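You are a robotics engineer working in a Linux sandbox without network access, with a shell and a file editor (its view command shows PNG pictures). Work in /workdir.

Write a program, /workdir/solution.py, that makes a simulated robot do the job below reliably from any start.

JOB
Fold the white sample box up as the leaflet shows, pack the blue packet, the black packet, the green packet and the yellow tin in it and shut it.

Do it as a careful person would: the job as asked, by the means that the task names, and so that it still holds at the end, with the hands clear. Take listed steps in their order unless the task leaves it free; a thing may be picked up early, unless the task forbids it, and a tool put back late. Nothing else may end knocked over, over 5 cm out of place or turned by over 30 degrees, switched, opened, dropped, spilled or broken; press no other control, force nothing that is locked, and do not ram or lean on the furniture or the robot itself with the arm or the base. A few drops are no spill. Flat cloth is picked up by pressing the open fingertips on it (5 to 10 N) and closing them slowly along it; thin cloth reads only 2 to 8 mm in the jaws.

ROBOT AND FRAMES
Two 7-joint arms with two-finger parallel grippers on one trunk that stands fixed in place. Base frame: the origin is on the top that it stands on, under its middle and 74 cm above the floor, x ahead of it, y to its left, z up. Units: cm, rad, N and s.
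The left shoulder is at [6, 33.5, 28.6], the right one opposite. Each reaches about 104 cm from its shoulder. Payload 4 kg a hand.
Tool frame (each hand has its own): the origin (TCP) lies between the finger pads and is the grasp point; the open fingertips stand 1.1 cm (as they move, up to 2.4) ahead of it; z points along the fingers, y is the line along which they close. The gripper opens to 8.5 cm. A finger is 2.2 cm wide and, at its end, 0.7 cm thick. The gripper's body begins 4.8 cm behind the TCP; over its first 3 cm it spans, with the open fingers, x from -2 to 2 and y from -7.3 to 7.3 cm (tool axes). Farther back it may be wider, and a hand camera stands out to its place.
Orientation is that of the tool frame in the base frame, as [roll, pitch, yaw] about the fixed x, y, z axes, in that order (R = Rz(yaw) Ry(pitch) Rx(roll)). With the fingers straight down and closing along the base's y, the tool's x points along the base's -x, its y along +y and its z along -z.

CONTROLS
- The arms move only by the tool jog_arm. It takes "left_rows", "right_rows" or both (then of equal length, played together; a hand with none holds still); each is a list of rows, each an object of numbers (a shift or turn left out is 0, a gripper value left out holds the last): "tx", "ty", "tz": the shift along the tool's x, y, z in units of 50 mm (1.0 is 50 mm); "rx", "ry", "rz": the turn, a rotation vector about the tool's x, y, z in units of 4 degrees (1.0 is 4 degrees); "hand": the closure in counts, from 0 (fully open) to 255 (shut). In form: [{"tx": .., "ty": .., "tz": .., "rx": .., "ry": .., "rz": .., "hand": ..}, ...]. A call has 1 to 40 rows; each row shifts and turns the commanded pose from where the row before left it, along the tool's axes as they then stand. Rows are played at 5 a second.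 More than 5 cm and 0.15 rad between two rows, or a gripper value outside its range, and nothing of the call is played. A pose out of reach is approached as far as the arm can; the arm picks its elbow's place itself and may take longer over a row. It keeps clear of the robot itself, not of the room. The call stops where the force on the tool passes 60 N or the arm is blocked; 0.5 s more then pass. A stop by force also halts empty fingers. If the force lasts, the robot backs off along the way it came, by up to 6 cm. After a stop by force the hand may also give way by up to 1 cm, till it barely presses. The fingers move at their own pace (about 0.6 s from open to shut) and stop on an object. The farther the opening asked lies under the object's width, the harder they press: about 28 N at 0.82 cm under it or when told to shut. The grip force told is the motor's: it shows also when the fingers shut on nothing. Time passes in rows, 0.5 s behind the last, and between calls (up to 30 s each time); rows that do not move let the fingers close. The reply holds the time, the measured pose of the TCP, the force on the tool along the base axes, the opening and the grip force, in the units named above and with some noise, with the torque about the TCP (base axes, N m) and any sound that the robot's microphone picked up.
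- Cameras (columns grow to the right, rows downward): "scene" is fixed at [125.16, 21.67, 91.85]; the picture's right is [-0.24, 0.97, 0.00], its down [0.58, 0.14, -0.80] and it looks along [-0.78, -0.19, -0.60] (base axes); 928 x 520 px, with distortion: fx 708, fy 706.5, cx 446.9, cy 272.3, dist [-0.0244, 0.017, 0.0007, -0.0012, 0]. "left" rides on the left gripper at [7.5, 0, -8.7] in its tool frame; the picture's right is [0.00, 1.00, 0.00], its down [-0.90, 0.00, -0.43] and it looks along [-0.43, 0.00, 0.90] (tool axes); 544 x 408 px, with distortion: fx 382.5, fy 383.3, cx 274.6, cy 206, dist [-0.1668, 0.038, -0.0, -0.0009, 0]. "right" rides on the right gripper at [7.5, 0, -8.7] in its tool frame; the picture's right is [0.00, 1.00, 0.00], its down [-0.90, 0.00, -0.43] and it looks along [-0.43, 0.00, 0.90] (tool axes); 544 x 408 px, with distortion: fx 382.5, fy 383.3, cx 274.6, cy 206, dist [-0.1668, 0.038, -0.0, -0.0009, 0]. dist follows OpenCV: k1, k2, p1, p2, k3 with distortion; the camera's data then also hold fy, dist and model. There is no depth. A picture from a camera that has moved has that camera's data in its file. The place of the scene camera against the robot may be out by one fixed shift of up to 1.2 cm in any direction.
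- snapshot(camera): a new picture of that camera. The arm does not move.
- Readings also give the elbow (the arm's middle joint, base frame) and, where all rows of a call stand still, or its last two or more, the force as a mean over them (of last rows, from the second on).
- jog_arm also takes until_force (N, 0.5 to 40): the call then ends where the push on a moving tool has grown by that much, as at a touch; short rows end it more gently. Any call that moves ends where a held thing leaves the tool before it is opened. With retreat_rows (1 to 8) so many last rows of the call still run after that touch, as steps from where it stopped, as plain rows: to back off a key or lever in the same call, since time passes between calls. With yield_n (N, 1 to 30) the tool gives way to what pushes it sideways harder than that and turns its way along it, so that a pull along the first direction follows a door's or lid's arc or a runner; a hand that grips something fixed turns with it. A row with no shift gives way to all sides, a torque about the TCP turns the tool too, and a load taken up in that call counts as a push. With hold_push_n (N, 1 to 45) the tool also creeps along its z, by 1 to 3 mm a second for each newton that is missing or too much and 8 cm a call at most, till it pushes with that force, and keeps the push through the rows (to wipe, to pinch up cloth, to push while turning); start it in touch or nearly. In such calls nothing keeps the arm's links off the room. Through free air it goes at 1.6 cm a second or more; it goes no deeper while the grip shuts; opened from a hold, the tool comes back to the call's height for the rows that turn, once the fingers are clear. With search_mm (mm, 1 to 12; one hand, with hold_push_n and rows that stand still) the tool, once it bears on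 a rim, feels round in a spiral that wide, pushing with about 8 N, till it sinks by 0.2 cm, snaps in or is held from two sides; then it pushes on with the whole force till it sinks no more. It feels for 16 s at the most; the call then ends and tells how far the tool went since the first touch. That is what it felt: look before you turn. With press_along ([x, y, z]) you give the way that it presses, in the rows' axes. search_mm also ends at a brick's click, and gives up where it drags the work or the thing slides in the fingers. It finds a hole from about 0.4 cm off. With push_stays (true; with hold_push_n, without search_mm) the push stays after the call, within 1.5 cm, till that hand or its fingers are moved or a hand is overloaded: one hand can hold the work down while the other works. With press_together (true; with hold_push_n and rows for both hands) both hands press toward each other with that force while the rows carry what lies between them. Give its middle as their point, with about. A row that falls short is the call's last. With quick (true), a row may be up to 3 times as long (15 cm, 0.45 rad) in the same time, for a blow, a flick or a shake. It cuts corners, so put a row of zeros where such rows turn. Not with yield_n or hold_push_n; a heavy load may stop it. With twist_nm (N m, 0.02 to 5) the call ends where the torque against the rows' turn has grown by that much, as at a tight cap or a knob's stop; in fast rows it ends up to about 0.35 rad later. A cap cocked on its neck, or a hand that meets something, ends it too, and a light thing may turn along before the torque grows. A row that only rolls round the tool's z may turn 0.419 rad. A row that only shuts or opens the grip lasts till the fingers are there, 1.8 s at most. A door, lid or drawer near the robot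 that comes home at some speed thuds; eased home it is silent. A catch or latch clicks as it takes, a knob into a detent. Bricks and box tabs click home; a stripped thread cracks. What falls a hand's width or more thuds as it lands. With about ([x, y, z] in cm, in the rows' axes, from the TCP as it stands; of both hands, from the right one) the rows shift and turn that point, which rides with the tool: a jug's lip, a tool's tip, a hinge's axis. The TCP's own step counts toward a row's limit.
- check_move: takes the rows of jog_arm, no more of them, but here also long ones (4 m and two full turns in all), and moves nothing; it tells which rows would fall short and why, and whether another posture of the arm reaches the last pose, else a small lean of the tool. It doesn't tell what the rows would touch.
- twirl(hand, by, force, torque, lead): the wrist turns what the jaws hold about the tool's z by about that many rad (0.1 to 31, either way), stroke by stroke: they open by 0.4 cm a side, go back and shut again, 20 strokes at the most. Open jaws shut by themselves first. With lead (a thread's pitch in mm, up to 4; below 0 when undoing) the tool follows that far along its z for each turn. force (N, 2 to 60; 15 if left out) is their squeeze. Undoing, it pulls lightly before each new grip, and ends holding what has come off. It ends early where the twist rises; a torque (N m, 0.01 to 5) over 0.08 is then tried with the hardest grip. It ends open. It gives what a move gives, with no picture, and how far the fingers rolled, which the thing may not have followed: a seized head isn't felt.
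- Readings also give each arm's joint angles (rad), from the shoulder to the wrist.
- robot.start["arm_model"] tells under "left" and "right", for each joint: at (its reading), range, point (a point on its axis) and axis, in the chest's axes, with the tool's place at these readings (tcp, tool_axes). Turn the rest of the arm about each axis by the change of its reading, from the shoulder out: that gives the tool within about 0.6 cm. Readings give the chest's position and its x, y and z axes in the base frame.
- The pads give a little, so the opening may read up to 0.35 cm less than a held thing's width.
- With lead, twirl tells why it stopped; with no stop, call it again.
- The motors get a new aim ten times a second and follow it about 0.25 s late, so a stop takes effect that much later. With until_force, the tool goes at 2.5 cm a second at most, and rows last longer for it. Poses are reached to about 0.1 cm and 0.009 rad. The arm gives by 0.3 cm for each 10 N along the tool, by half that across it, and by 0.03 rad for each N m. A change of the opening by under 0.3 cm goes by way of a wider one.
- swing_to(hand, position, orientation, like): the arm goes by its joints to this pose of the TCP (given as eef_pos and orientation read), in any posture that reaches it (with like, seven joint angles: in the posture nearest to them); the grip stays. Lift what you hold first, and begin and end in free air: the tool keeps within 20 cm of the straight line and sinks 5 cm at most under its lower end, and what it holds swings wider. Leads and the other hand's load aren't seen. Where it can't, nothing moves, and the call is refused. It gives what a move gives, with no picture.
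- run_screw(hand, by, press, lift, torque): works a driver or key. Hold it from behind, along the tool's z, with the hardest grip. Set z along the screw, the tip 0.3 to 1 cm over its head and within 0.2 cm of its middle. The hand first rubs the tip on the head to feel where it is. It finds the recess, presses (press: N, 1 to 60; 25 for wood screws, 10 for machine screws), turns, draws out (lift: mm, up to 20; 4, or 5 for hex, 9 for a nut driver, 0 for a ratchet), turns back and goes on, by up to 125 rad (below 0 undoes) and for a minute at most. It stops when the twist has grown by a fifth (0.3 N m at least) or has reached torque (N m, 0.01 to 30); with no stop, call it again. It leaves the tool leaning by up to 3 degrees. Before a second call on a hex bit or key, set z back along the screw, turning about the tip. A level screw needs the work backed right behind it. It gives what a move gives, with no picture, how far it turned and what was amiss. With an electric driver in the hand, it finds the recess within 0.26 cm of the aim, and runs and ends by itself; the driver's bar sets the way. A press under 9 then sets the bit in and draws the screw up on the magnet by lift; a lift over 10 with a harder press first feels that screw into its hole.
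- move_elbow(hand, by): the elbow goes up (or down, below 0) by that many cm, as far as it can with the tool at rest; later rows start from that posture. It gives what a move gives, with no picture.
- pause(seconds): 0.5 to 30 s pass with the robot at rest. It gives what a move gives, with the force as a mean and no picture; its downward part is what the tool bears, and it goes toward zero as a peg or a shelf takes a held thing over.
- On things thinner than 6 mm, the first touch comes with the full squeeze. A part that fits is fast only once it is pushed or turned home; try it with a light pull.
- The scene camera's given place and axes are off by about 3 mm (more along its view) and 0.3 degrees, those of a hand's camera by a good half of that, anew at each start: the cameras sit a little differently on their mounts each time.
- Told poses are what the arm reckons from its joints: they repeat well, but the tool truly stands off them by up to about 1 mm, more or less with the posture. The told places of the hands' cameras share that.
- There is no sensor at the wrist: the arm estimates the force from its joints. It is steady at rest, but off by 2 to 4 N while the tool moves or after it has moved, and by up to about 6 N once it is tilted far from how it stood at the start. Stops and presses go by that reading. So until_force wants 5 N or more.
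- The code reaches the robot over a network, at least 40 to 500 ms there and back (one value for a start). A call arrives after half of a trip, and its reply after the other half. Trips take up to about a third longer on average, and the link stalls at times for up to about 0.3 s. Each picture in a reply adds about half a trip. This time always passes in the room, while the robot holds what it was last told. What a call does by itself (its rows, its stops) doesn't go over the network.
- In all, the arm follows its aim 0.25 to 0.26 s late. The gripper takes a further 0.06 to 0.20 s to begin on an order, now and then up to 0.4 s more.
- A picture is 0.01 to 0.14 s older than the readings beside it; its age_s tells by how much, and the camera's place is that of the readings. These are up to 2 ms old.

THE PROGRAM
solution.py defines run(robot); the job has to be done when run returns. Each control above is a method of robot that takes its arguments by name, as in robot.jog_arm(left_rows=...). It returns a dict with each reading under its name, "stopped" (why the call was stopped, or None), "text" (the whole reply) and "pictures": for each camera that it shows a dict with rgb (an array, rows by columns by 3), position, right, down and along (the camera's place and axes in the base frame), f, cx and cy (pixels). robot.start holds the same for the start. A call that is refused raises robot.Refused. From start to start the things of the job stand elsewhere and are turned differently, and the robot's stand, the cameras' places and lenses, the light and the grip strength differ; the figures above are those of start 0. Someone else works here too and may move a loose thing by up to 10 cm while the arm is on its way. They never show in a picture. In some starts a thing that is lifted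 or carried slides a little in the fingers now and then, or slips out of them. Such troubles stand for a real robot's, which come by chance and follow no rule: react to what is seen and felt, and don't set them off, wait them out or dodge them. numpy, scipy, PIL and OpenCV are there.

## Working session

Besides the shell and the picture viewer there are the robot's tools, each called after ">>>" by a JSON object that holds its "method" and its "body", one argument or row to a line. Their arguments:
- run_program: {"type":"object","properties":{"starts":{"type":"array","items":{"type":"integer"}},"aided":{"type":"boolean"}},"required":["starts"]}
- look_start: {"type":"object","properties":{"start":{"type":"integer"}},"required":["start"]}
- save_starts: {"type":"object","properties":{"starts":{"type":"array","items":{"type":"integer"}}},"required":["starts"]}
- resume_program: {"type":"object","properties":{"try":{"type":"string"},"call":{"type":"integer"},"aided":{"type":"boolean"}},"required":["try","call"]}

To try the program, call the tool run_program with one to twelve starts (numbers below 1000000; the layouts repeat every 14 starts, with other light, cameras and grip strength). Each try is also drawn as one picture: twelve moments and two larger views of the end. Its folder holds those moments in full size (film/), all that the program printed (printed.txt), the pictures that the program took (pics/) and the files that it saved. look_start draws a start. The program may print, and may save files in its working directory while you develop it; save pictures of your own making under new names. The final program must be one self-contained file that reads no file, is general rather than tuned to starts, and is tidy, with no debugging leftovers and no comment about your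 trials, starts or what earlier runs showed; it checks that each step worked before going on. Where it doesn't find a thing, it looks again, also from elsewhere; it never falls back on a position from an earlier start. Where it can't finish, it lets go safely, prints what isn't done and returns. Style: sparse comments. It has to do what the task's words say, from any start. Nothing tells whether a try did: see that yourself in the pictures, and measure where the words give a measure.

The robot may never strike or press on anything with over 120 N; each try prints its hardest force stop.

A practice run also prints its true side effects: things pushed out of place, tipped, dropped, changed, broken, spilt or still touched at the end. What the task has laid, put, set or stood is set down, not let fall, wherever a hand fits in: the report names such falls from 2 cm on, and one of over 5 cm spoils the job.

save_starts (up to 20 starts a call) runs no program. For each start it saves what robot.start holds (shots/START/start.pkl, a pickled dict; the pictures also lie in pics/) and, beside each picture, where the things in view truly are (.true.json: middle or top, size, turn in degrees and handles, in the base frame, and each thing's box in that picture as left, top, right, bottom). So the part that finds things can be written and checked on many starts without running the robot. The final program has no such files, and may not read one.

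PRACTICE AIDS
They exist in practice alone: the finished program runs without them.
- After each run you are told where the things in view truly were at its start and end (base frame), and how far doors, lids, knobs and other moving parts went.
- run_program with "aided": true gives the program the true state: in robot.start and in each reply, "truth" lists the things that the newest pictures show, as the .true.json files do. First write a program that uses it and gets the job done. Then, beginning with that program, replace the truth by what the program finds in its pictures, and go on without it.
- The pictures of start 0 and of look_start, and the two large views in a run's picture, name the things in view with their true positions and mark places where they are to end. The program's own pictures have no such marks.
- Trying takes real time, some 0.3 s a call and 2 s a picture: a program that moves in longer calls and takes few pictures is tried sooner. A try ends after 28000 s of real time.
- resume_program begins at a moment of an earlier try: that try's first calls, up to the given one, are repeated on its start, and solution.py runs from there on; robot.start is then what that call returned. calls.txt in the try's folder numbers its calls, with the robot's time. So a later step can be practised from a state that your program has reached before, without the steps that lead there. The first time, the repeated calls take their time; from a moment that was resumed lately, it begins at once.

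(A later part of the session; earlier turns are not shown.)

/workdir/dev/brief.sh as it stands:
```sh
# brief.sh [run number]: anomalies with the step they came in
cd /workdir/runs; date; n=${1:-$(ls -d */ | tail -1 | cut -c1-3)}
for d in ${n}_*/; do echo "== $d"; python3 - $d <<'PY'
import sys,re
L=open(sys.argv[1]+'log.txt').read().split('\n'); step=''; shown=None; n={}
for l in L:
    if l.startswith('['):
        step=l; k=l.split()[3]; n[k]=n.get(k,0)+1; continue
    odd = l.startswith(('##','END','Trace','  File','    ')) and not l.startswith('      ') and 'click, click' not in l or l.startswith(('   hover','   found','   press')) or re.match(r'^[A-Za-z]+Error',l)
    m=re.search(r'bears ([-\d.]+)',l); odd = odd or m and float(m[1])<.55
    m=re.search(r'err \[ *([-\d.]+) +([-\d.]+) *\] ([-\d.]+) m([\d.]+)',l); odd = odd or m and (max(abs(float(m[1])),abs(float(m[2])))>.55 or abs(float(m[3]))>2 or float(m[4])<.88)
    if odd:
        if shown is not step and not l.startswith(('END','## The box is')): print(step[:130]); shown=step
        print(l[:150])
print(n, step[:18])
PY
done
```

```bash
sh /workdir/dev/brief.sh 078 | grep -v "^   found\|hover False\|FOLD lid"
```

```text
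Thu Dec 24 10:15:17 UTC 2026
== 078_start183/
{'survey': 1, 'FOLD': 1} [29 70s 93r] FOLD 
== 078_start187/
== 078_start190/
== 078_start193/

     >> 1 jog_arm head pan, tilt: [0.368, 1.063]
     >> 2 jog_arm head pan, tilt: [0.368, 1.063]
     >> 5 jog_arm head pan, tilt: [0.368, 1.063]
     >> 9 jog_arm head pan, tilt: [0.368, 1.063]
     >> 12 jog_arm head pan, tilt: [0.368, 1.063]
     >> 15 jog_arm head pan, tilt: [0.368, 1.063]
     >> 19 jog_arm head pan, tilt: [0.368, 1.063]
     >> 22 jog_arm head pan, tilt: [0.368, 1.063]
     >> 24 jog_arm head pan, tilt: [0.368, 1.063]
[26 74s 97r] FOLD s- left 0 13
     >> 27 jog_arm head pan, tilt: [0.368, 1.063]
     >> 28 jog_arm head pan, tilt: [0.368, 1.063]
     >> 29 jog_arm head pan, tilt: [0.368, 1.063]
     >> 31 jog_arm head pan, tilt: [0.368, 1.063]
     >> 32 jog_arm head pan, tilt: [0.368, 1.063]
     >> 33 jog_arm head pan, tilt: [0.368, 1.063]
     >> 34 jog_arm head pan, tilt: [0.368, 1.063]
     >> 35 jog_arm head pan, tilt: [0.368, 1.063]
     >> 36 jog_arm head pan, tilt: [0.368, 1.063]
     >> 37 jog_arm head pan, tilt: [0.368, 1.063]
     >> 38 jog_arm head pan, tilt: [0.368, 1.063]
     >> 39 jog_arm head pan, tilt: [0.368, 1.063]
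     >> 40 jog_arm head pan, tilt: [0.368, 1.063]
     >> 41 pause head pan, tilt: [0.368, 1.063]
     >> 42 jog_arm head pan, tilt: [0.368, 1.063]
     >> 43 jog_arm head pan, tilt: [0.368, 1.063]
     >> 44 jog_arm head pan, tilt: [0.368, 1.063]
     >> 45 jog_arm head pan, tilt: [0.368, 1.063]
[46 200s 2193r] SLIDE left [-9.  0.  5.] 0.0 to [  28.    -7.8 -171.6] 5
     >> 47 jog_arm head pan, tilt: [0.368, 1.063]
     >> 49 jog_arm head pan, tilt: [0.368, 1.063]
     >> 50 jog_arm head pan, tilt: [0.368, 1.063]
     >> 51 jog_arm head pan, tilt: [0.368, 1.063]
     >> 52 jog_arm head pan, tilt: [0.368, 1.063]
     >> 53 jog_arm head pan, tilt: [0.368, 1.063]
     >> 54 jog_arm head pan, tilt: [0.368, 1.063]
[55 241s 2223r] PARK blue packet right db0.0 [ 28.  16. 105.] -> [20. 32. 30.] err [-0.2  0.1]
     >> 56 jog_arm head pan, tilt: [0.368, 1.063]
     >> 57 jog_arm head pan, tilt: [0.368, 1.063]
     >> 59 jog_arm head pan, tilt: [0.368, 1.063]
     >> 60 jog_arm head pan, tilt: [0.368, 1.063]
     >> 61 jog_arm head pan, tilt: [0.368, 1.063]
     >> 62 jog_arm head pan, tilt: [0.368, 1.063]
     >> 63 jog_arm head pan, tilt: [0.368, 1.063]
     >> 64 jog_arm head pan, tilt: [0.368, 1.063]
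     >> 65 jog_arm head pan, tilt: [0.368, 1.063]
[65 276s 2248r] FOLD s+ left 0 0
     >> 66 jog_arm head pan, tilt: [0.368, 1.063]
     >> 67 jog_arm head pan, tilt: [0.368, 1.063]
     >> 68 jog_arm head pan, tilt: [0.368, 1.063]
     >> 71 jog_arm head pan, tilt: [0.368, 1.063]
     >> 72 jog_arm head pan, tilt: [0.368, 1.063]
     >> 73 jog_arm head pan, tilt: [0.368, 1.063]
     >> 74 jog_arm head pan, tilt: [0.368, 1.063]
     >> 75 jog_arm head pan, tilt: [0.368, 1.063]
     >> 76 jog_arm head pan, tilt: [0.368, 1.063]
     >> 77 jog_arm head pan, tilt: [0.368, 1.063]
     >> 78 jog_arm head pan, tilt: [0.368, 1.063]
     >> 79 jog_arm head pan, tilt: [0.368, 1.063]
     >> 80 jog_arm head pan, tilt: [0.368, 1.063]
     >> 81 pause head pan, tilt: [0.368, 1.063]
     >> 82 jog_arm head pan, tilt: [0.368, 1.063]
     >> 83 jog_arm head pan, tilt: [0.368, 1.063]
     >> 84 jog_arm head pan, tilt: [0.368, 1.063]
     >> 85 jog_arm head pan, tilt: [0.368, 1.063]
[86 345s 2304r] FOLD e-+ right 0 0
     >> 87 jog_arm head pan, tilt: [0.368, 1.063]
     >> 88 jog_arm head pan, tilt: [0.368, 1.063]
     >> 91 jog_arm head pan, tilt: [0.368, 1.063]
     >> 92 jog_arm head pan, tilt: [0.368, 1.063]
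     >> 93 jog_arm head pan, tilt: [0.368, 1.063]
     >> 94 jog_arm head pan, tilt: [0.368, 1.063]
     >> 95 jog_arm head pan, tilt: [0.368, 1.063]
     >> 96 jog_arm head pan, tilt: [0.368, 1.063]
     >> 97 jog_arm head pan, tilt: [0.368, 1.063]
     >> 98 pause head pan, tilt: [0.368, 1.063]
     >> 99 jog_arm head pan, tilt: [0.368, 1.063]
     >> 100 jog_arm head pan, tilt: [0.368, 1.063] | stopped in row 4 (left hand): the held thing left the tool
     >> 101 jog_arm head pan, tilt: [0.368, 1.063]
     >> 102 jog_arm head pan, tilt: [0.368, 1.063]
[103 398s 2353r] FOLD e-- left 0 7
     >> 104 jog_arm head pan, tilt: [0.368, 1.063]
     >> 105 jog_arm head pan, tilt: [0.368, 1.063]
     >> 109 jog_arm head pan, tilt: [0.368, 1.063]
     >> 110 jog_arm head pan, tilt: [0.368, 1.063]
     >> 111 jog_arm head pan, tilt: [0.368, 1.063]
     >> 112 jog_arm head pan, tilt: [0.368, 1.063]
     >> 113 jog_arm head pan, tilt: [0.368, 1.063]
     >> 114 jog_arm head pan, tilt: [0.368, 1.063]
     >> 115 jog_arm head pan, tilt: [0.368, 1.063]
     >> 116 jog_arm head pan, tilt: [0.368, 1.063]
     >> 117 pause head pan, tilt: [0.368, 1.063]
     >> 118 jog_arm head pan, tilt: [0.368, 1.063]
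     >> 119 jog_arm head pan, tilt: [0.368, 1.063] | stopped in row 4 (right hand): the held thing left the tool
     >> 120 jog_arm head pan, tilt: [0.368, 1.063]
     >> 121 jog_arm head pan, tilt: [0.368, 1.063]
[122 454s 2395r] FOLD e+- left 0 7
     >> 123 jog_arm head pan, tilt: [0.368, 1.063]
     >> 126 jog_arm head pan, tilt: [0.368, 1.063]
     >> 127 jog_arm head pan, tilt: [0.368, 1.063]
     >> 128 jog_arm head pan, tilt: [0.368, 1.063]
     >> 129 jog_arm head pan, tilt: [0.368, 1.063]
     >> 130 jog_arm head pan, tilt: [0.368, 1.063]
     >> 131 jog_arm head pan, tilt: [0.368, 1.063]
     >> 132 jog_arm head pan, tilt: [0.368, 1.063]
     >> 133 jog_arm head pan, tilt: [0.368, 1.063]
     >> 134 pause head pan, tilt: [0.368, 1.063]
     >> 135 jog_arm head pan, tilt: [0.368, 1.063]
     >> 136 jog_arm head pan, tilt: [0.368, 1.063] | stopped in row 4 (right hand): the held thing left the tool
     >> 137 jog_arm head pan, tilt: [0.368, 1.063]
     >> 138 jog_arm head pan, tilt: [0.368, 1.063]
[139 502s 2444r] SLIDE left [-9.  0.  5.] 0.0 to [ 28.4   0.3 167.7] 5
     >> 140 jog_arm head pan, tilt: [0.368, 1.063]
     >> 142 jog_arm head pan, tilt: [0.368, 1.063]
     >> 143 jog_arm head pan, tilt: [0.368, 1.063]
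     >> 144 jog_arm head pan, tilt: [0.368, 1.063]
     >> 145 jog_arm head pan, tilt: [0.368, 1.063]
     >> 146 jog_arm head pan, tilt: [0.368, 1.063]
     >> 147 jog_arm head pan, tilt: [0.368, 1.063]
[148 540s 2469r] FOLD e++ right 0 0
     >> 149 jog_arm head pan, tilt: [0.368, 1.063]
     >> 151 jog_arm head pan, tilt: [0.368, 1.063]
     >> 152 jog_arm head pan, tilt: [0.368, 1.063]
     >> 153 jog_arm head pan, tilt: [0.368, 1.063]
     >> 154 jog_arm head pan, tilt: [0.368, 1.063]
     >> 155 jog_arm head pan, tilt: [0.368, 1.063]
     >> 156 jog_arm head pan, tilt: [0.368, 1.063]
     >> 157 jog_arm head pan, tilt: [0.368, 1.063]
     >> 158 pause head pan, tilt: [0.368, 1.063]
     >> 159 jog_arm head pan, tilt: [0.368, 1.063]
     >> 160 jog_arm head pan, tilt: [0.368, 1.063] | stopped in row 4 (left hand): the held thing left the tool
     >> 161 jog_arm head pan, tilt: [0.368, 1.063]
     >> 162 jog_arm head pan, tilt: [0.368, 1.063]
     >> 163 jog_arm head pan, tilt: [0.368, 1.063]
[164 586s 2511r] FOLD inner right 0 21
     >> 165 jog_arm head pan, tilt: [0.368, 1.063]
     >> 166 jog_arm head pan, tilt: [0.368, 1.063]
     >> 167 jog_arm head pan, tilt: [0.368, 1.063]
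     >> 170 jog_arm head pan, tilt: [0.368, 1.063]
     >> 171 jog_arm head pan, tilt: [0.368, 1.063]
     >> 172 jog_arm head pan, tilt: [0.368, 1.063]
     >> 173 jog_arm head pan, tilt: [0.368, 1.063]
     >> 174 jog_arm head pan, tilt: [0.368, 1.063]
     >> 175 jog_arm head pan, tilt: [0.368, 1.063]
     >> 176 jog_arm head pan, tilt: [0.368, 1.063]
     >> 177 jog_arm head pan, tilt: [0.368, 1.063]
     >> 178 jog_arm head pan, tilt: [0.368, 1.063]
     >> 179 jog_arm head pan, tilt: [0.368, 1.063]
     >> 180 jog_arm head pan, tilt: [0.368, 1.063]
     >> 181 jog_arm head pan, tilt: [0.368, 1.063]
     >> 182 jog_arm head pan, tilt: [0.368, 1.063]
[183 647s 2567r] SLIDE left [-9.  0.  5.] 0.0 to [ 30.5 -25.8  27.7] 17
     >> 184 jog_arm head pan, tilt: [0.368, 1.063]
     >> 186 jog_arm head pan, tilt: [0.368, 1.063]
     >> 187 jog_arm head pan, tilt: [0.368, 1.063]
     >> 188 jog_arm head pan, tilt: [0.368, 1.063]
     >> 189 jog_arm head pan, tilt: [0.368, 1.063]
     >> 190 jog_arm head pan, tilt: [0.368, 1.063]
     >> 191 jog_arm head pan, tilt: [0.368, 1.063]
     >> 192 jog_arm head pan, tilt: [0.368, 1.063]
[193 688s 2602r] FOLD front right 0 0
     >> 194 jog_arm head pan, tilt: [0.368, 1.063]
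     >> 197 jog_arm head pan, tilt: [0.368, 1.063]
     >> 198 jog_arm head pan, tilt: [0.368, 1.063]
     >> 199 jog_arm head pan, tilt: [0.368, 1.063]
     >> 200 jog_arm head pan, tilt: [0.368, 1.063]
     >> 201 jog_arm head pan, tilt: [0.368, 1.063]
     >> 202 jog_arm head pan, tilt: [0.368, 1.063]
     >> 203 jog_arm head pan, tilt: [0.368, 1.063]
     >> 204 jog_arm head pan, tilt: [0.368, 1.063]
     >> 205 pause head pan, tilt: [0.368, 1.063]
     >> 206 jog_arm head pan, tilt: [0.368, 1.063]
     >> 207 jog_arm head pan, tilt: [0.368, 1.063]
     >> 208 jog_arm head pan, tilt: [0.368, 1.063]
     >> 209 jog_arm head pan, tilt: [0.368, 1.063]
     >> 210 jog_arm head pan, tilt: [0.368, 1.063]
     >> 211 jog_arm head pan, tilt: [0.368, 1.063]
     >> 212 jog_arm head pan, tilt: [0.368, 1.063]
     >> 213 jog_arm head pan, tilt: [0.368, 1.063]
     >> 215 jog_arm head pan, tilt: [0.368, 1.063]
     >> 216 jog_arm head pan, tilt: [0.368, 1.063]
     >> 217 jog_arm head pan, tilt: [0.368, 1.063]
     >> 218 jog_arm head pan, tilt: [0.368, 1.063]
     >> 219 jog_arm head pan, tilt: [0.368, 1.063]
     >> 220 jog_arm head pan, tilt: [0.368, 1.063]
[222 794s 2705r] FOLD flap right 0 11
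     >> 223 jog_arm head pan, tilt: [0.368, 1.063]
     >> 224 jog_arm head pan, tilt: [0.368, 1.063]
     >> 225 jog_arm head pan, tilt: [0.368, 1.063]
     >> 228 jog_arm head pan, tilt: [0.368, 1.063]
     >> 229 jog_arm head pan, tilt: [0.368, 1.063]
     >> 230 jog_arm head pan, tilt: [0.368, 1.063]
     >> 231 jog_arm head pan, tilt: [0.368, 1.063]
     >> 232 jog_arm head pan, tilt: [0.368, 1.063]
     >> 233 jog_arm head pan, tilt: [0.368, 1.063]
     >> 234 jog_arm head pan, tilt: [0.368, 1.063]
     >> 235 jog_arm head pan, tilt: [0.368, 1.063]
     >> 236 jog_arm head pan, tilt: [0.368, 1.063]
     >> 237 jog_arm head pan, tilt: [0.368, 1.063]
     >> 238 pause head pan, tilt: [0.368, 1.063]
     >> 239 jog_arm head pan, tilt: [0.368, 1.063]
     >> 240 jog_arm head pan, tilt: [0.368, 1.063]
     >> 241 jog_arm head pan, tilt: [0.368, 1.063]
     >> 242 jog_arm head pan, tilt: [0.368, 1.063]
     >> 243 jog_arm head pan, tilt: [0.368, 1.063]
     >> 244 jog_arm head pan, tilt: [0.368, 1.063]
[245 866s 2766r] FOLD w+ left 0 2
     >> 246 jog_arm head pan, tilt: [0.368, 1.063]
     >> 247 jog_arm head pan, tilt: [0.368, 1.063]
     >> 249 jog_arm head pan, tilt: [0.368, 1.063]
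     >> 250 jog_arm head pan, tilt: [0.368, 1.063]
     >> 251 jog_arm head pan, tilt: [0.368, 1.063]
     >> 252 jog_arm head pan, tilt: [0.368, 1.063]
     >> 253 jog_arm head pan, tilt: [0.368, 1.063]
   press right F [ 3.  2. 34.] miss [ 0.03 -0.01 -0.04]
     >> 254 jog_arm head pan, tilt: [0.368, 1.063]
     >> 255 jog_arm head pan, tilt: [0.368, 1.063]
     >> 256 jog_arm head pan, tilt: [0.368, 1.063]
     >> 257 jog_arm head pan, tilt: [0.368, 1.063]
     >> 258 jog_arm head pan, tilt: [0.368, 1.063]
     >> 259 jog_arm head pan, tilt: [0.368, 1.063]
     >> 260 pause head pan, tilt: [0.368, 1.063]
     >> 261 jog_arm head pan, tilt: [0.368, 1.063]
     >> 262 jog_arm head pan, tilt: [0.368, 1.063]
     >> 263 jog_arm head pan, tilt: [0.368, 1.063]
     >> 264 jog_arm head pan, tilt: [0.368, 1.063]
[265 933s 2828r] SLIDE left [-9.  0.  5.] 0.0 to [ 24.9  -8.3 -12.5] 10
     >> 266 jog_arm head pan, tilt: [0.368, 1.063]
     >> 268 jog_arm head pan, tilt: [0.368, 1.063]
     >> 269 jog_arm head pan, tilt: [0.368, 1.063]
     >> 270 jog_arm head pan, tilt: [0.368, 1.063]
     >> 271 jog_arm head pan, tilt: [0.368, 1.063]
     >> 272 jog_arm head pan, tilt: [0.368, 1.063]
     >> 273 jog_arm head pan, tilt: [0.368, 1.063]
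[274 966s 2856r] FOLD w- right 0 1
     >> 275 jog_arm head pan, tilt: [0.368, 1.063]
     >> 276 jog_arm head pan, tilt: [0.368, 1.063]
     >> 277 jog_arm head pan, tilt: [0.368, 1.063]
     >> 280 jog_arm head pan, tilt: [0.368, 1.063]
     >> 281 jog_arm head pan, tilt: [0.368, 1.063]
     >> 282 jog_arm head pan, tilt: [0.368, 1.063]
     >> 283 jog_arm head pan, tilt: [0.368, 1.063]
     >> 284 jog_arm head pan, tilt: [0.368, 1.063]
     >> 285 jog_arm head pan, tilt: [0.368, 1.063]
     >> 286 jog_arm head pan, tilt: [0.368, 1.063]
     >> 287 jog_arm head pan, tilt: [0.368, 1.063]
     >> 288 jog_arm head pan, tilt: [0.368, 1.063]
     >> 289 jog_arm head pan, tilt: [0.368, 1.063]
     >> 290 pause head pan, tilt: [0.368, 1.063]
     >> 291 jog_arm head pan, tilt: [0.368, 1.063]
     >> 292 jog_arm head pan, tilt: [0.368, 1.063]
     >> 293 jog_arm head pan, tilt: [0.368, 1.063]
     >> 294 jog_arm head pan, tilt: [0.368, 1.063]
     >> 296 jog_arm head pan, tilt: [0.368, 1.063]
[297 1043s 2923r] PACK blue packet left db1.0 [20. 32. 30.] -> [ 22.  -9. 257.] err [-0.1  0. ]
     >> 298 jog_arm head pan, tilt: [0.368, 1.063]
     >> 300 jog_arm head pan, tilt: [0.368, 1.063]
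     >> 301 jog_arm head pan, tilt: [0.368, 1.063]
     >> 302 jog_arm head pan, tilt: [0.368, 1.063]
## Setback: the blue packet is not between the fingers
     >> 303 pause head pan, tilt: [0.368, 1.063]
     >> 304 jog_arm head pan, tilt: [0.368, 1.063]
     >> 305 jog_arm head pan, tilt: [0.368, 1.063]
     >> 306 jog_arm head pan, tilt: [0.368, 1.063]
     >> 307 jog_arm head pan, tilt: [0.368, 1.063]
     >> 309 jog_arm head pan, tilt: [0.368, 1.063]
     >> 311 jog_arm head pan, tilt: [0.368, 1.063]
     >> 313 jog_arm head pan, tilt: [0.368, 1.063]
[315 1089s 2956r] PACK blue packet left db0.5 [28. 37. 30.] -> [ 22. -10.  78.] err [0.15 0.05]
     >> 316 jog_arm head pan, tilt: [0.368, 1.063]
     >> 317 jog_arm head pan, tilt: [0.368, 1.063]
     >> 319 jog_arm head pan, tilt: [0.368, 1.063]
     >> 320 jog_arm head pan, tilt: [0.368, 1.063]
     >> 321 jog_arm head pan, tilt: [0.368, 1.063]
     >> 322 jog_arm head pan, tilt: [0.368, 1.063]
     >> 323 jog_arm head pan, tilt: [0.368, 1.063]
     >> 324 jog_arm head pan, tilt: [0.368, 1.063]
     >> 325 jog_arm head pan, tilt: [0.368, 1.063]
     >> 326 jog_arm head pan, tilt: [0.368, 1.063]
[327 1128s 2984r] PACK black packet right db0.0 [ 28.  29. 146.] -> [30. -6. 78.] err [-0.1   0.45]
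     >> 328 jog_arm head pan, tilt: [0.368, 1.063]
     >> 330 jog_arm head pan, tilt: [0.368, 1.063]
     >> 331 jog_arm head pan, tilt: [0.368, 1.063]
     >> 332 jog_arm head pan, tilt: [0.368, 1.063]
     >> 333 jog_arm head pan, tilt: [0.368, 1.063]
     >> 334 jog_arm head pan, tilt: [0.368, 1.063]
     >> 335 jog_arm head pan, tilt: [0.368, 1.063]
     >> 336 jog_arm head pan, tilt: [0.368, 1.063]
     >> 337 jog_arm head pan, tilt: [0.368, 1.063]
[338 1163s 3012r] DRAG green packet right db1.0 [ 1. 25.  8.] -> [ 5. 19.  8.]
     >> 339 jog_arm right hand out of reach, approached as far as the arm can: row 24 (row 24: the arm would meet the robot's body; short by 0.9 cm an
     >> 340 jog_arm head pan, tilt: [0.368, 1.063]
     >> 341 jog_arm head pan, tilt: [0.368, 1.063]
     >> 342 jog_arm head pan, tilt: [0.368, 1.063]
     >> 343 jog_arm head pan, tilt: [0.368, 1.063]
     >> 344 jog_arm head pan, tilt: [0.368, 1.063]
     >> 345 jog_arm head pan, tilt: [0.368, 1.063]
     >> 346 jog_arm head pan, tilt: [0.368, 1.063]
[348 1202s 3037r] PACK green packet right db0.5 [ 4. 19.  3.] -> [ 28. -12.  78.] err [0.15 0.05]
     >> 349 jog_arm head pan, tilt: [0.368, 1.063]
     >> 351 jog_arm head pan, tilt: [0.368, 1.063]
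     >> 352 jog_arm head pan, tilt: [0.368, 1.063]
     >> 353 jog_arm head pan, tilt: [0.368, 1.063]
     >> 354 jog_arm head pan, tilt: [0.368, 1.063]
     >> 355 jog_arm head pan, tilt: [0.368, 1.063]
     >> 357 jog_arm head pan, tilt: [0.368, 1.063]
     >> 358 jog_arm head pan, tilt: [0.368, 1.063]
     >> 359 jog_arm head pan, tilt: [0.368, 1.063]
     >> 360 jog_arm head pan, tilt: [0.368, 1.063]
[361 1242s 3070r] PACK yellow tin right db0.0 [18. 23.  0.] -> [23. -4. 79.] err [-0.1  0.2]
     >> 362 jog_arm head pan, tilt: [0.368, 1.063]
     >> 364 jog_arm head pan, tilt: [0.368, 1.063]
     >> 365 jog_arm head pan, tilt: [0.368, 1.063]
     >> 366 jog_arm head pan, tilt: [0.368, 1.063]
     >> 367 jog_arm head pan, tilt: [0.368, 1.063]
     >> 368 jog_arm head pan, tilt: [0.368, 1.063]
     >> 369 jog_arm head pan, tilt: [0.368, 1.063]
     >> 370 jog_arm head pan, tilt: [0.368, 1.063]
     >> 371 jog_arm head pan, tilt: [0.368, 1.063]
[372 1273s 3099r] SLIDE left [-9.  0.  5.] 0.0 to [  27.   -24.5 -141.5] 14
     >> 373 jog_arm head pan, tilt: [0.368, 1.063]
     >> 375 jog_arm head pan, tilt: [0.368, 1.063]
     >> 376 jog_arm head pan, tilt: [0.368, 1.063]
     >> 377 jog_arm head pan, tilt: [0.368, 1.063]
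     >> 378 jog_arm head pan, tilt: [0.368, 1.063]
     >> 379 jog_arm head pan, tilt: [0.368, 1.063]
     >> 380 jog_arm head pan, tilt: [0.368, 1.063]
     >> 381 jog_arm head pan, tilt: [0.368, 1.063]
[383 1315s 3137r] FOLD back right 0 0
     >> 384 jog_arm head pan, tilt: [0.368, 1.063]
     >> 387 jog_arm head pan, tilt: [0.368, 1.063]
     >> 388 jog_arm head pan, tilt: [0.368, 1.063]
     >> 389 jog_arm head pan, tilt: [0.368, 1.063]
     >> 390 jog_arm head pan, tilt: [0.368, 1.063]
     >> 391 jog_arm head pan, tilt: [0.368, 1.063]
     >> 392 jog_arm head pan, tilt: [0.368, 1.063]
     >> 393 jog_arm head pan, tilt: [0.368, 1.063]
     >> 394 jog_arm head pan, tilt: [0.368, 1.063]
     >> 395 pause head pan, tilt: [0.368, 1.063]
     >> 396 jog_arm head pan, tilt: [0.368, 1.063]
     >> 397 jog_arm head pan, tilt: [0.368, 1.063]
     >> 398 jog_arm head pan, tilt: [0.368, 1.063]
     >> 399 jog_arm head pan, tilt: [0.368, 1.063]
     >> 401 jog_arm head pan, tilt: [0.368, 1.063]
     >> 405 jog_arm head pan, tilt: [0.368, 1.063]
     >> 406 jog_arm head pan, tilt: [0.368, 1.063]
     >> 407 jog_arm head pan, tilt: [0.368, 1.063]
     >> 408 jog_arm head pan, tilt: [0.368, 1.063]
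     >> 409 jog_arm head pan, tilt: [0.368, 1.063]
     >> 410 jog_arm head pan, tilt: [0.368, 1.063]
     >> 411 pause head pan, tilt: [0.368, 1.063]
     >> 412 jog_arm head pan, tilt: [0.368, 1.063]
     >> 413 jog_arm head pan, tilt: [0.368, 1.063]
     >> 414 jog_arm head pan, tilt: [0.368, 1.063]
     >> 415 jog_arm head pan, tilt: [0.368, 1.063]
     >> 416 jog_arm head pan, tilt: [0.368, 1.063]
     >> 417 jog_arm head pan, tilt: [0.368, 1.063]
     >> 418 jog_arm head pan, tilt: [0.368, 1.063]
     >> 419 jog_arm head pan, tilt: [0.368, 1.063]
     >> 420 jog_arm head pan, tilt: [0.368, 1.063]
     >> 421 jog_arm head pan, tilt: [0.368, 1.063]
     >> 422 jog_arm head pan, tilt: [0.368, 1.063]
     >> 423 jog_arm head pan, tilt: [0.368, 1.063]
     >> 424 pause head pan, tilt: [0.368, 1.063]
     >> 425 jog_arm head pan, tilt: [0.368, 1.063]
     >> 426 jog_arm head pan, tilt: [0.368, 1.063]
     >> 427 jog_arm head pan, tilt: [0.368, 1.063]
     >> 428 jog_arm head pan, tilt: [0.368, 1.063]
     >> 429 jog_arm head pan, tilt: [0.368, 1.063]
     >> 430 jog_arm head pan, tilt: [0.368, 1.063]
     >> 431 jog_arm head pan, tilt: [0.368, 1.063]
     >> 433 jog_arm head pan, tilt: [0.368, 1.063]
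## The box is folded, packed and shut.
     >> 435 pause head pan, tilt: [0.368, 1.063]
     >> 436 jog_arm head pan, tilt: [0.368, 1.063]
     >> 437 jog_arm head pan, tilt: [0.368, 1.063]
END 3302r bw=90 fw=89 iw=92 lbe=90 lfe=90 llwng=97 ls=89 l=90 lf=90 rbe=90 rfe=90 rlwng=97 rs=89 wt=87
{'survey': 1, 'FOLD': 14, 'SLIDE': 5, 'PARK': 1, 'PACK': 5, 'DRAG': 1} [400 1364s 3193r] 
== 078_start196/
== 078_start197/
[199 706s 2591r] FOLD inner left 0 7
   press right F [-1. -1. 34.] miss [-0.   -0.05 -0.09]
[337 1147s 3002r] PACK blue packet left db0.5 [26. 32.  0.] -> [ 21. -22. 279.] err [-0.2  0. ]
     >> 344 jog_arm stopped in row 14 (left hand): the force on the tool changed by as much as was asked
[361 1217s 3056r] PACK green packet right db1.0 [ 20. -40. 150.] -> [ 27. -22. 278.] err [-0.4  0.2]
     >> 370 jog_arm stopped in row 15 (right hand): the force on the tool changed by as much as was asked
[374 1253s 3085r] PACK yellow tin right db0.5 [17. 29.  0.] -> [ 20. -15.  98.] err [ 0.   -0.15]
     >> 382 jog_arm stopped in row 15 (right hand): the force on the tool changed by as much as was asked
## The box is folded, packed and shut.
END 3343r bw=89 fw=89 iw=93 lbe=90 lfe=90 llwng=95 ls=89 l=91 lf=89 rbe=90 rfe=90 rlwng=96 rs=89 wt=86
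{'survey': 1, 'FOLD': 13, 'SLIDE': 10, 'PARK': 2, 'PACK': 4} [425 1422s 3245r] 
== 078_start200/
== 078_start201/
== 078_start204/
[77 306s 2418r] PARK blue packet left db0.0 [47. 22. 48.] -> [ 12. -14.   0.] err [0.1  0.15]
     >> 85 jog_arm stopped in row 14 (left hand): the force on the tool changed by as much as was asked
## The box is folded, packed and shut.
END 3400r bw=90 fw=89 iw=93 lbe=90 lfe=90 llwng=95 ls=89 l=91 lf=90 rbe=90 rfe=90 rlwng=97 rs=89 wt=87
{'survey': 1, 'FOLD': 15, 'PARK': 4, 'SLIDE': 5, 'PACK': 4} [391 1280s 3308r] 
== 078_start206/
== 078_start207/
[295 942s 2866r] DRAG green packet right db1.0 [ 2. 24.  9.] -> [ 5. 18.  9.]
     >> 296 jog_arm right hand out of reach, approached as far as the arm can: row 19 (row 19: the arm would meet the robot's body; short by 0.4 cm an
## The box is folded, packed and shut.
END 3162r bw=90 fw=90 iw=103 lbe=90 lfe=90 llwng=95 ls=89 l=91 lf=89 rbe=90 rfe=90 rlwng=95 rs=89 wt=76
{'survey': 1, 'FOLD': 13, 'SLIDE': 5, 'PACK': 4, 'DRAG': 1} [364 1162s 3051r] 
== 078_start208/

     swing 11 right [-1.36  0.24  2.06  1.64 -0.22  1.62 -1.92]
{} Traceback (most recent call last):
  File "<stdin>", line 2, in <module>
FileNotFoundError: [Errno 2] No such file or directory: '078_start187/log.txt'
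Traceback (most recent call last):
  File "<stdin>", line 2, in <module>
FileNotFoundError: [Errno 2] No such file or directory: '078_start190/log.txt'
Traceback (most recent call last):
  File "<stdin>", line 2, in <module>
FileNotFoundError: [Errno 2] No such file or directory: '078_start196/log.txt'
Traceback (most recent call last):
  File "<stdin>", line 2, in <module>
FileNotFoundError: [Errno 2] No such file or directory: '078_start200/log.txt'
Traceback (most recent call last):
  File "<stdin>", line 2, in <module>
FileNotFoundError: [Errno 2] No such file or directory: '078_start201/log.txt'
Traceback (most recent call last):
  File "<stdin>", line 2, in <module>
FileNotFoundError: [Errno 2] No such file or directory: '078_start206/log.txt'
```

```bash
cd /workdir/runs; for d in 078_*; do echo "$d: $(ls $d | tr '\n' ' ' | cut -c1-100)"; done; cat 078_start183/printed.txt | tail -5; cat 078_start183/log.txt; free -m; df -h /workdir /tmp | cat; dmesg 2>/dev/null | tail -5; cat /sys/fs/cgroup/memory.max /sys/fs/cgroup/memory.peak /sys/fs/cgroup/memory.events 2>/dev/null; ps aux --sort=-rss | head -5 | cut -c1-150; grep -l "head pan" */log.txt
```

```text
078_start183: log.txt look026.pkl pics printed.txt solution.py state029.pkl survey.pkl 
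078_start187: look027.pkl pics printed.txt solution.py 
078_start190: pics printed.txt solution.py 
078_start193: calls.txt film film.png log.txt look026.pkl look046.pkl look055.pkl look086.pkl look103.pkl look122.
078_start196: pics printed.txt solution.py 
078_start197: calls.txt film film.png log.txt look026.pkl look047.pkl look056.pkl look065.pkl look084.pkl look102.
078_start200: pics printed.txt solution.py 
078_start201: pics printed.txt solution.py 
078_start204: calls.txt film film.png log.txt look026.pkl look059.pkl look068.pkl look100.pkl look118.pkl look146.
078_start206: pics printed.txt solution.py 
078_start207: calls.txt film film.png log.txt look027.pkl look050.pkl look059.pkl look080.pkl look098.pkl look117.
078_start208: log.txt pics printed.txt solution.py 
[29 70s 92r] survey at [  16.9   -4.2 -159.6] err [0.13 0.07] 0.4 blu [24 20 64] bla [ 17  40 165] gre [  8  20 196] yel [17 29  0]
[29 70s 93r] FOLD s- right 0 3
   settle 0.13 bears 0.95
               total        used        free      shared  buff/cache   available
Mem:            3984         384        2926          13         912        3600
Swap:              0           0           0
Filesystem      Size  Used Avail Use% Mounted on
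/dev/vda        252G   17G   65G  21% /
/dev/vda        252G   17G   65G  21% /
USER       PID %CPU %MEM    VSZ   RSS TTY      STAT START   TIME COMMAND
root         1  0.5  0.3  67620 14908 ?        S<Ll Dec23   5:33 /process_api --firecracker-init --addr 0.0.0.0:2024 --max-ws-buffer-size 32768 --bloc
agent    25514  0.0  0.1   7112  4232 ?        R    10:16   0:00 ps aux --sort=-rss
agent      445  0.0  0.0   5980  3428 ?        Ss   Dec23   0:01 bash /dev/fd/3
078_start193/log.txt
```

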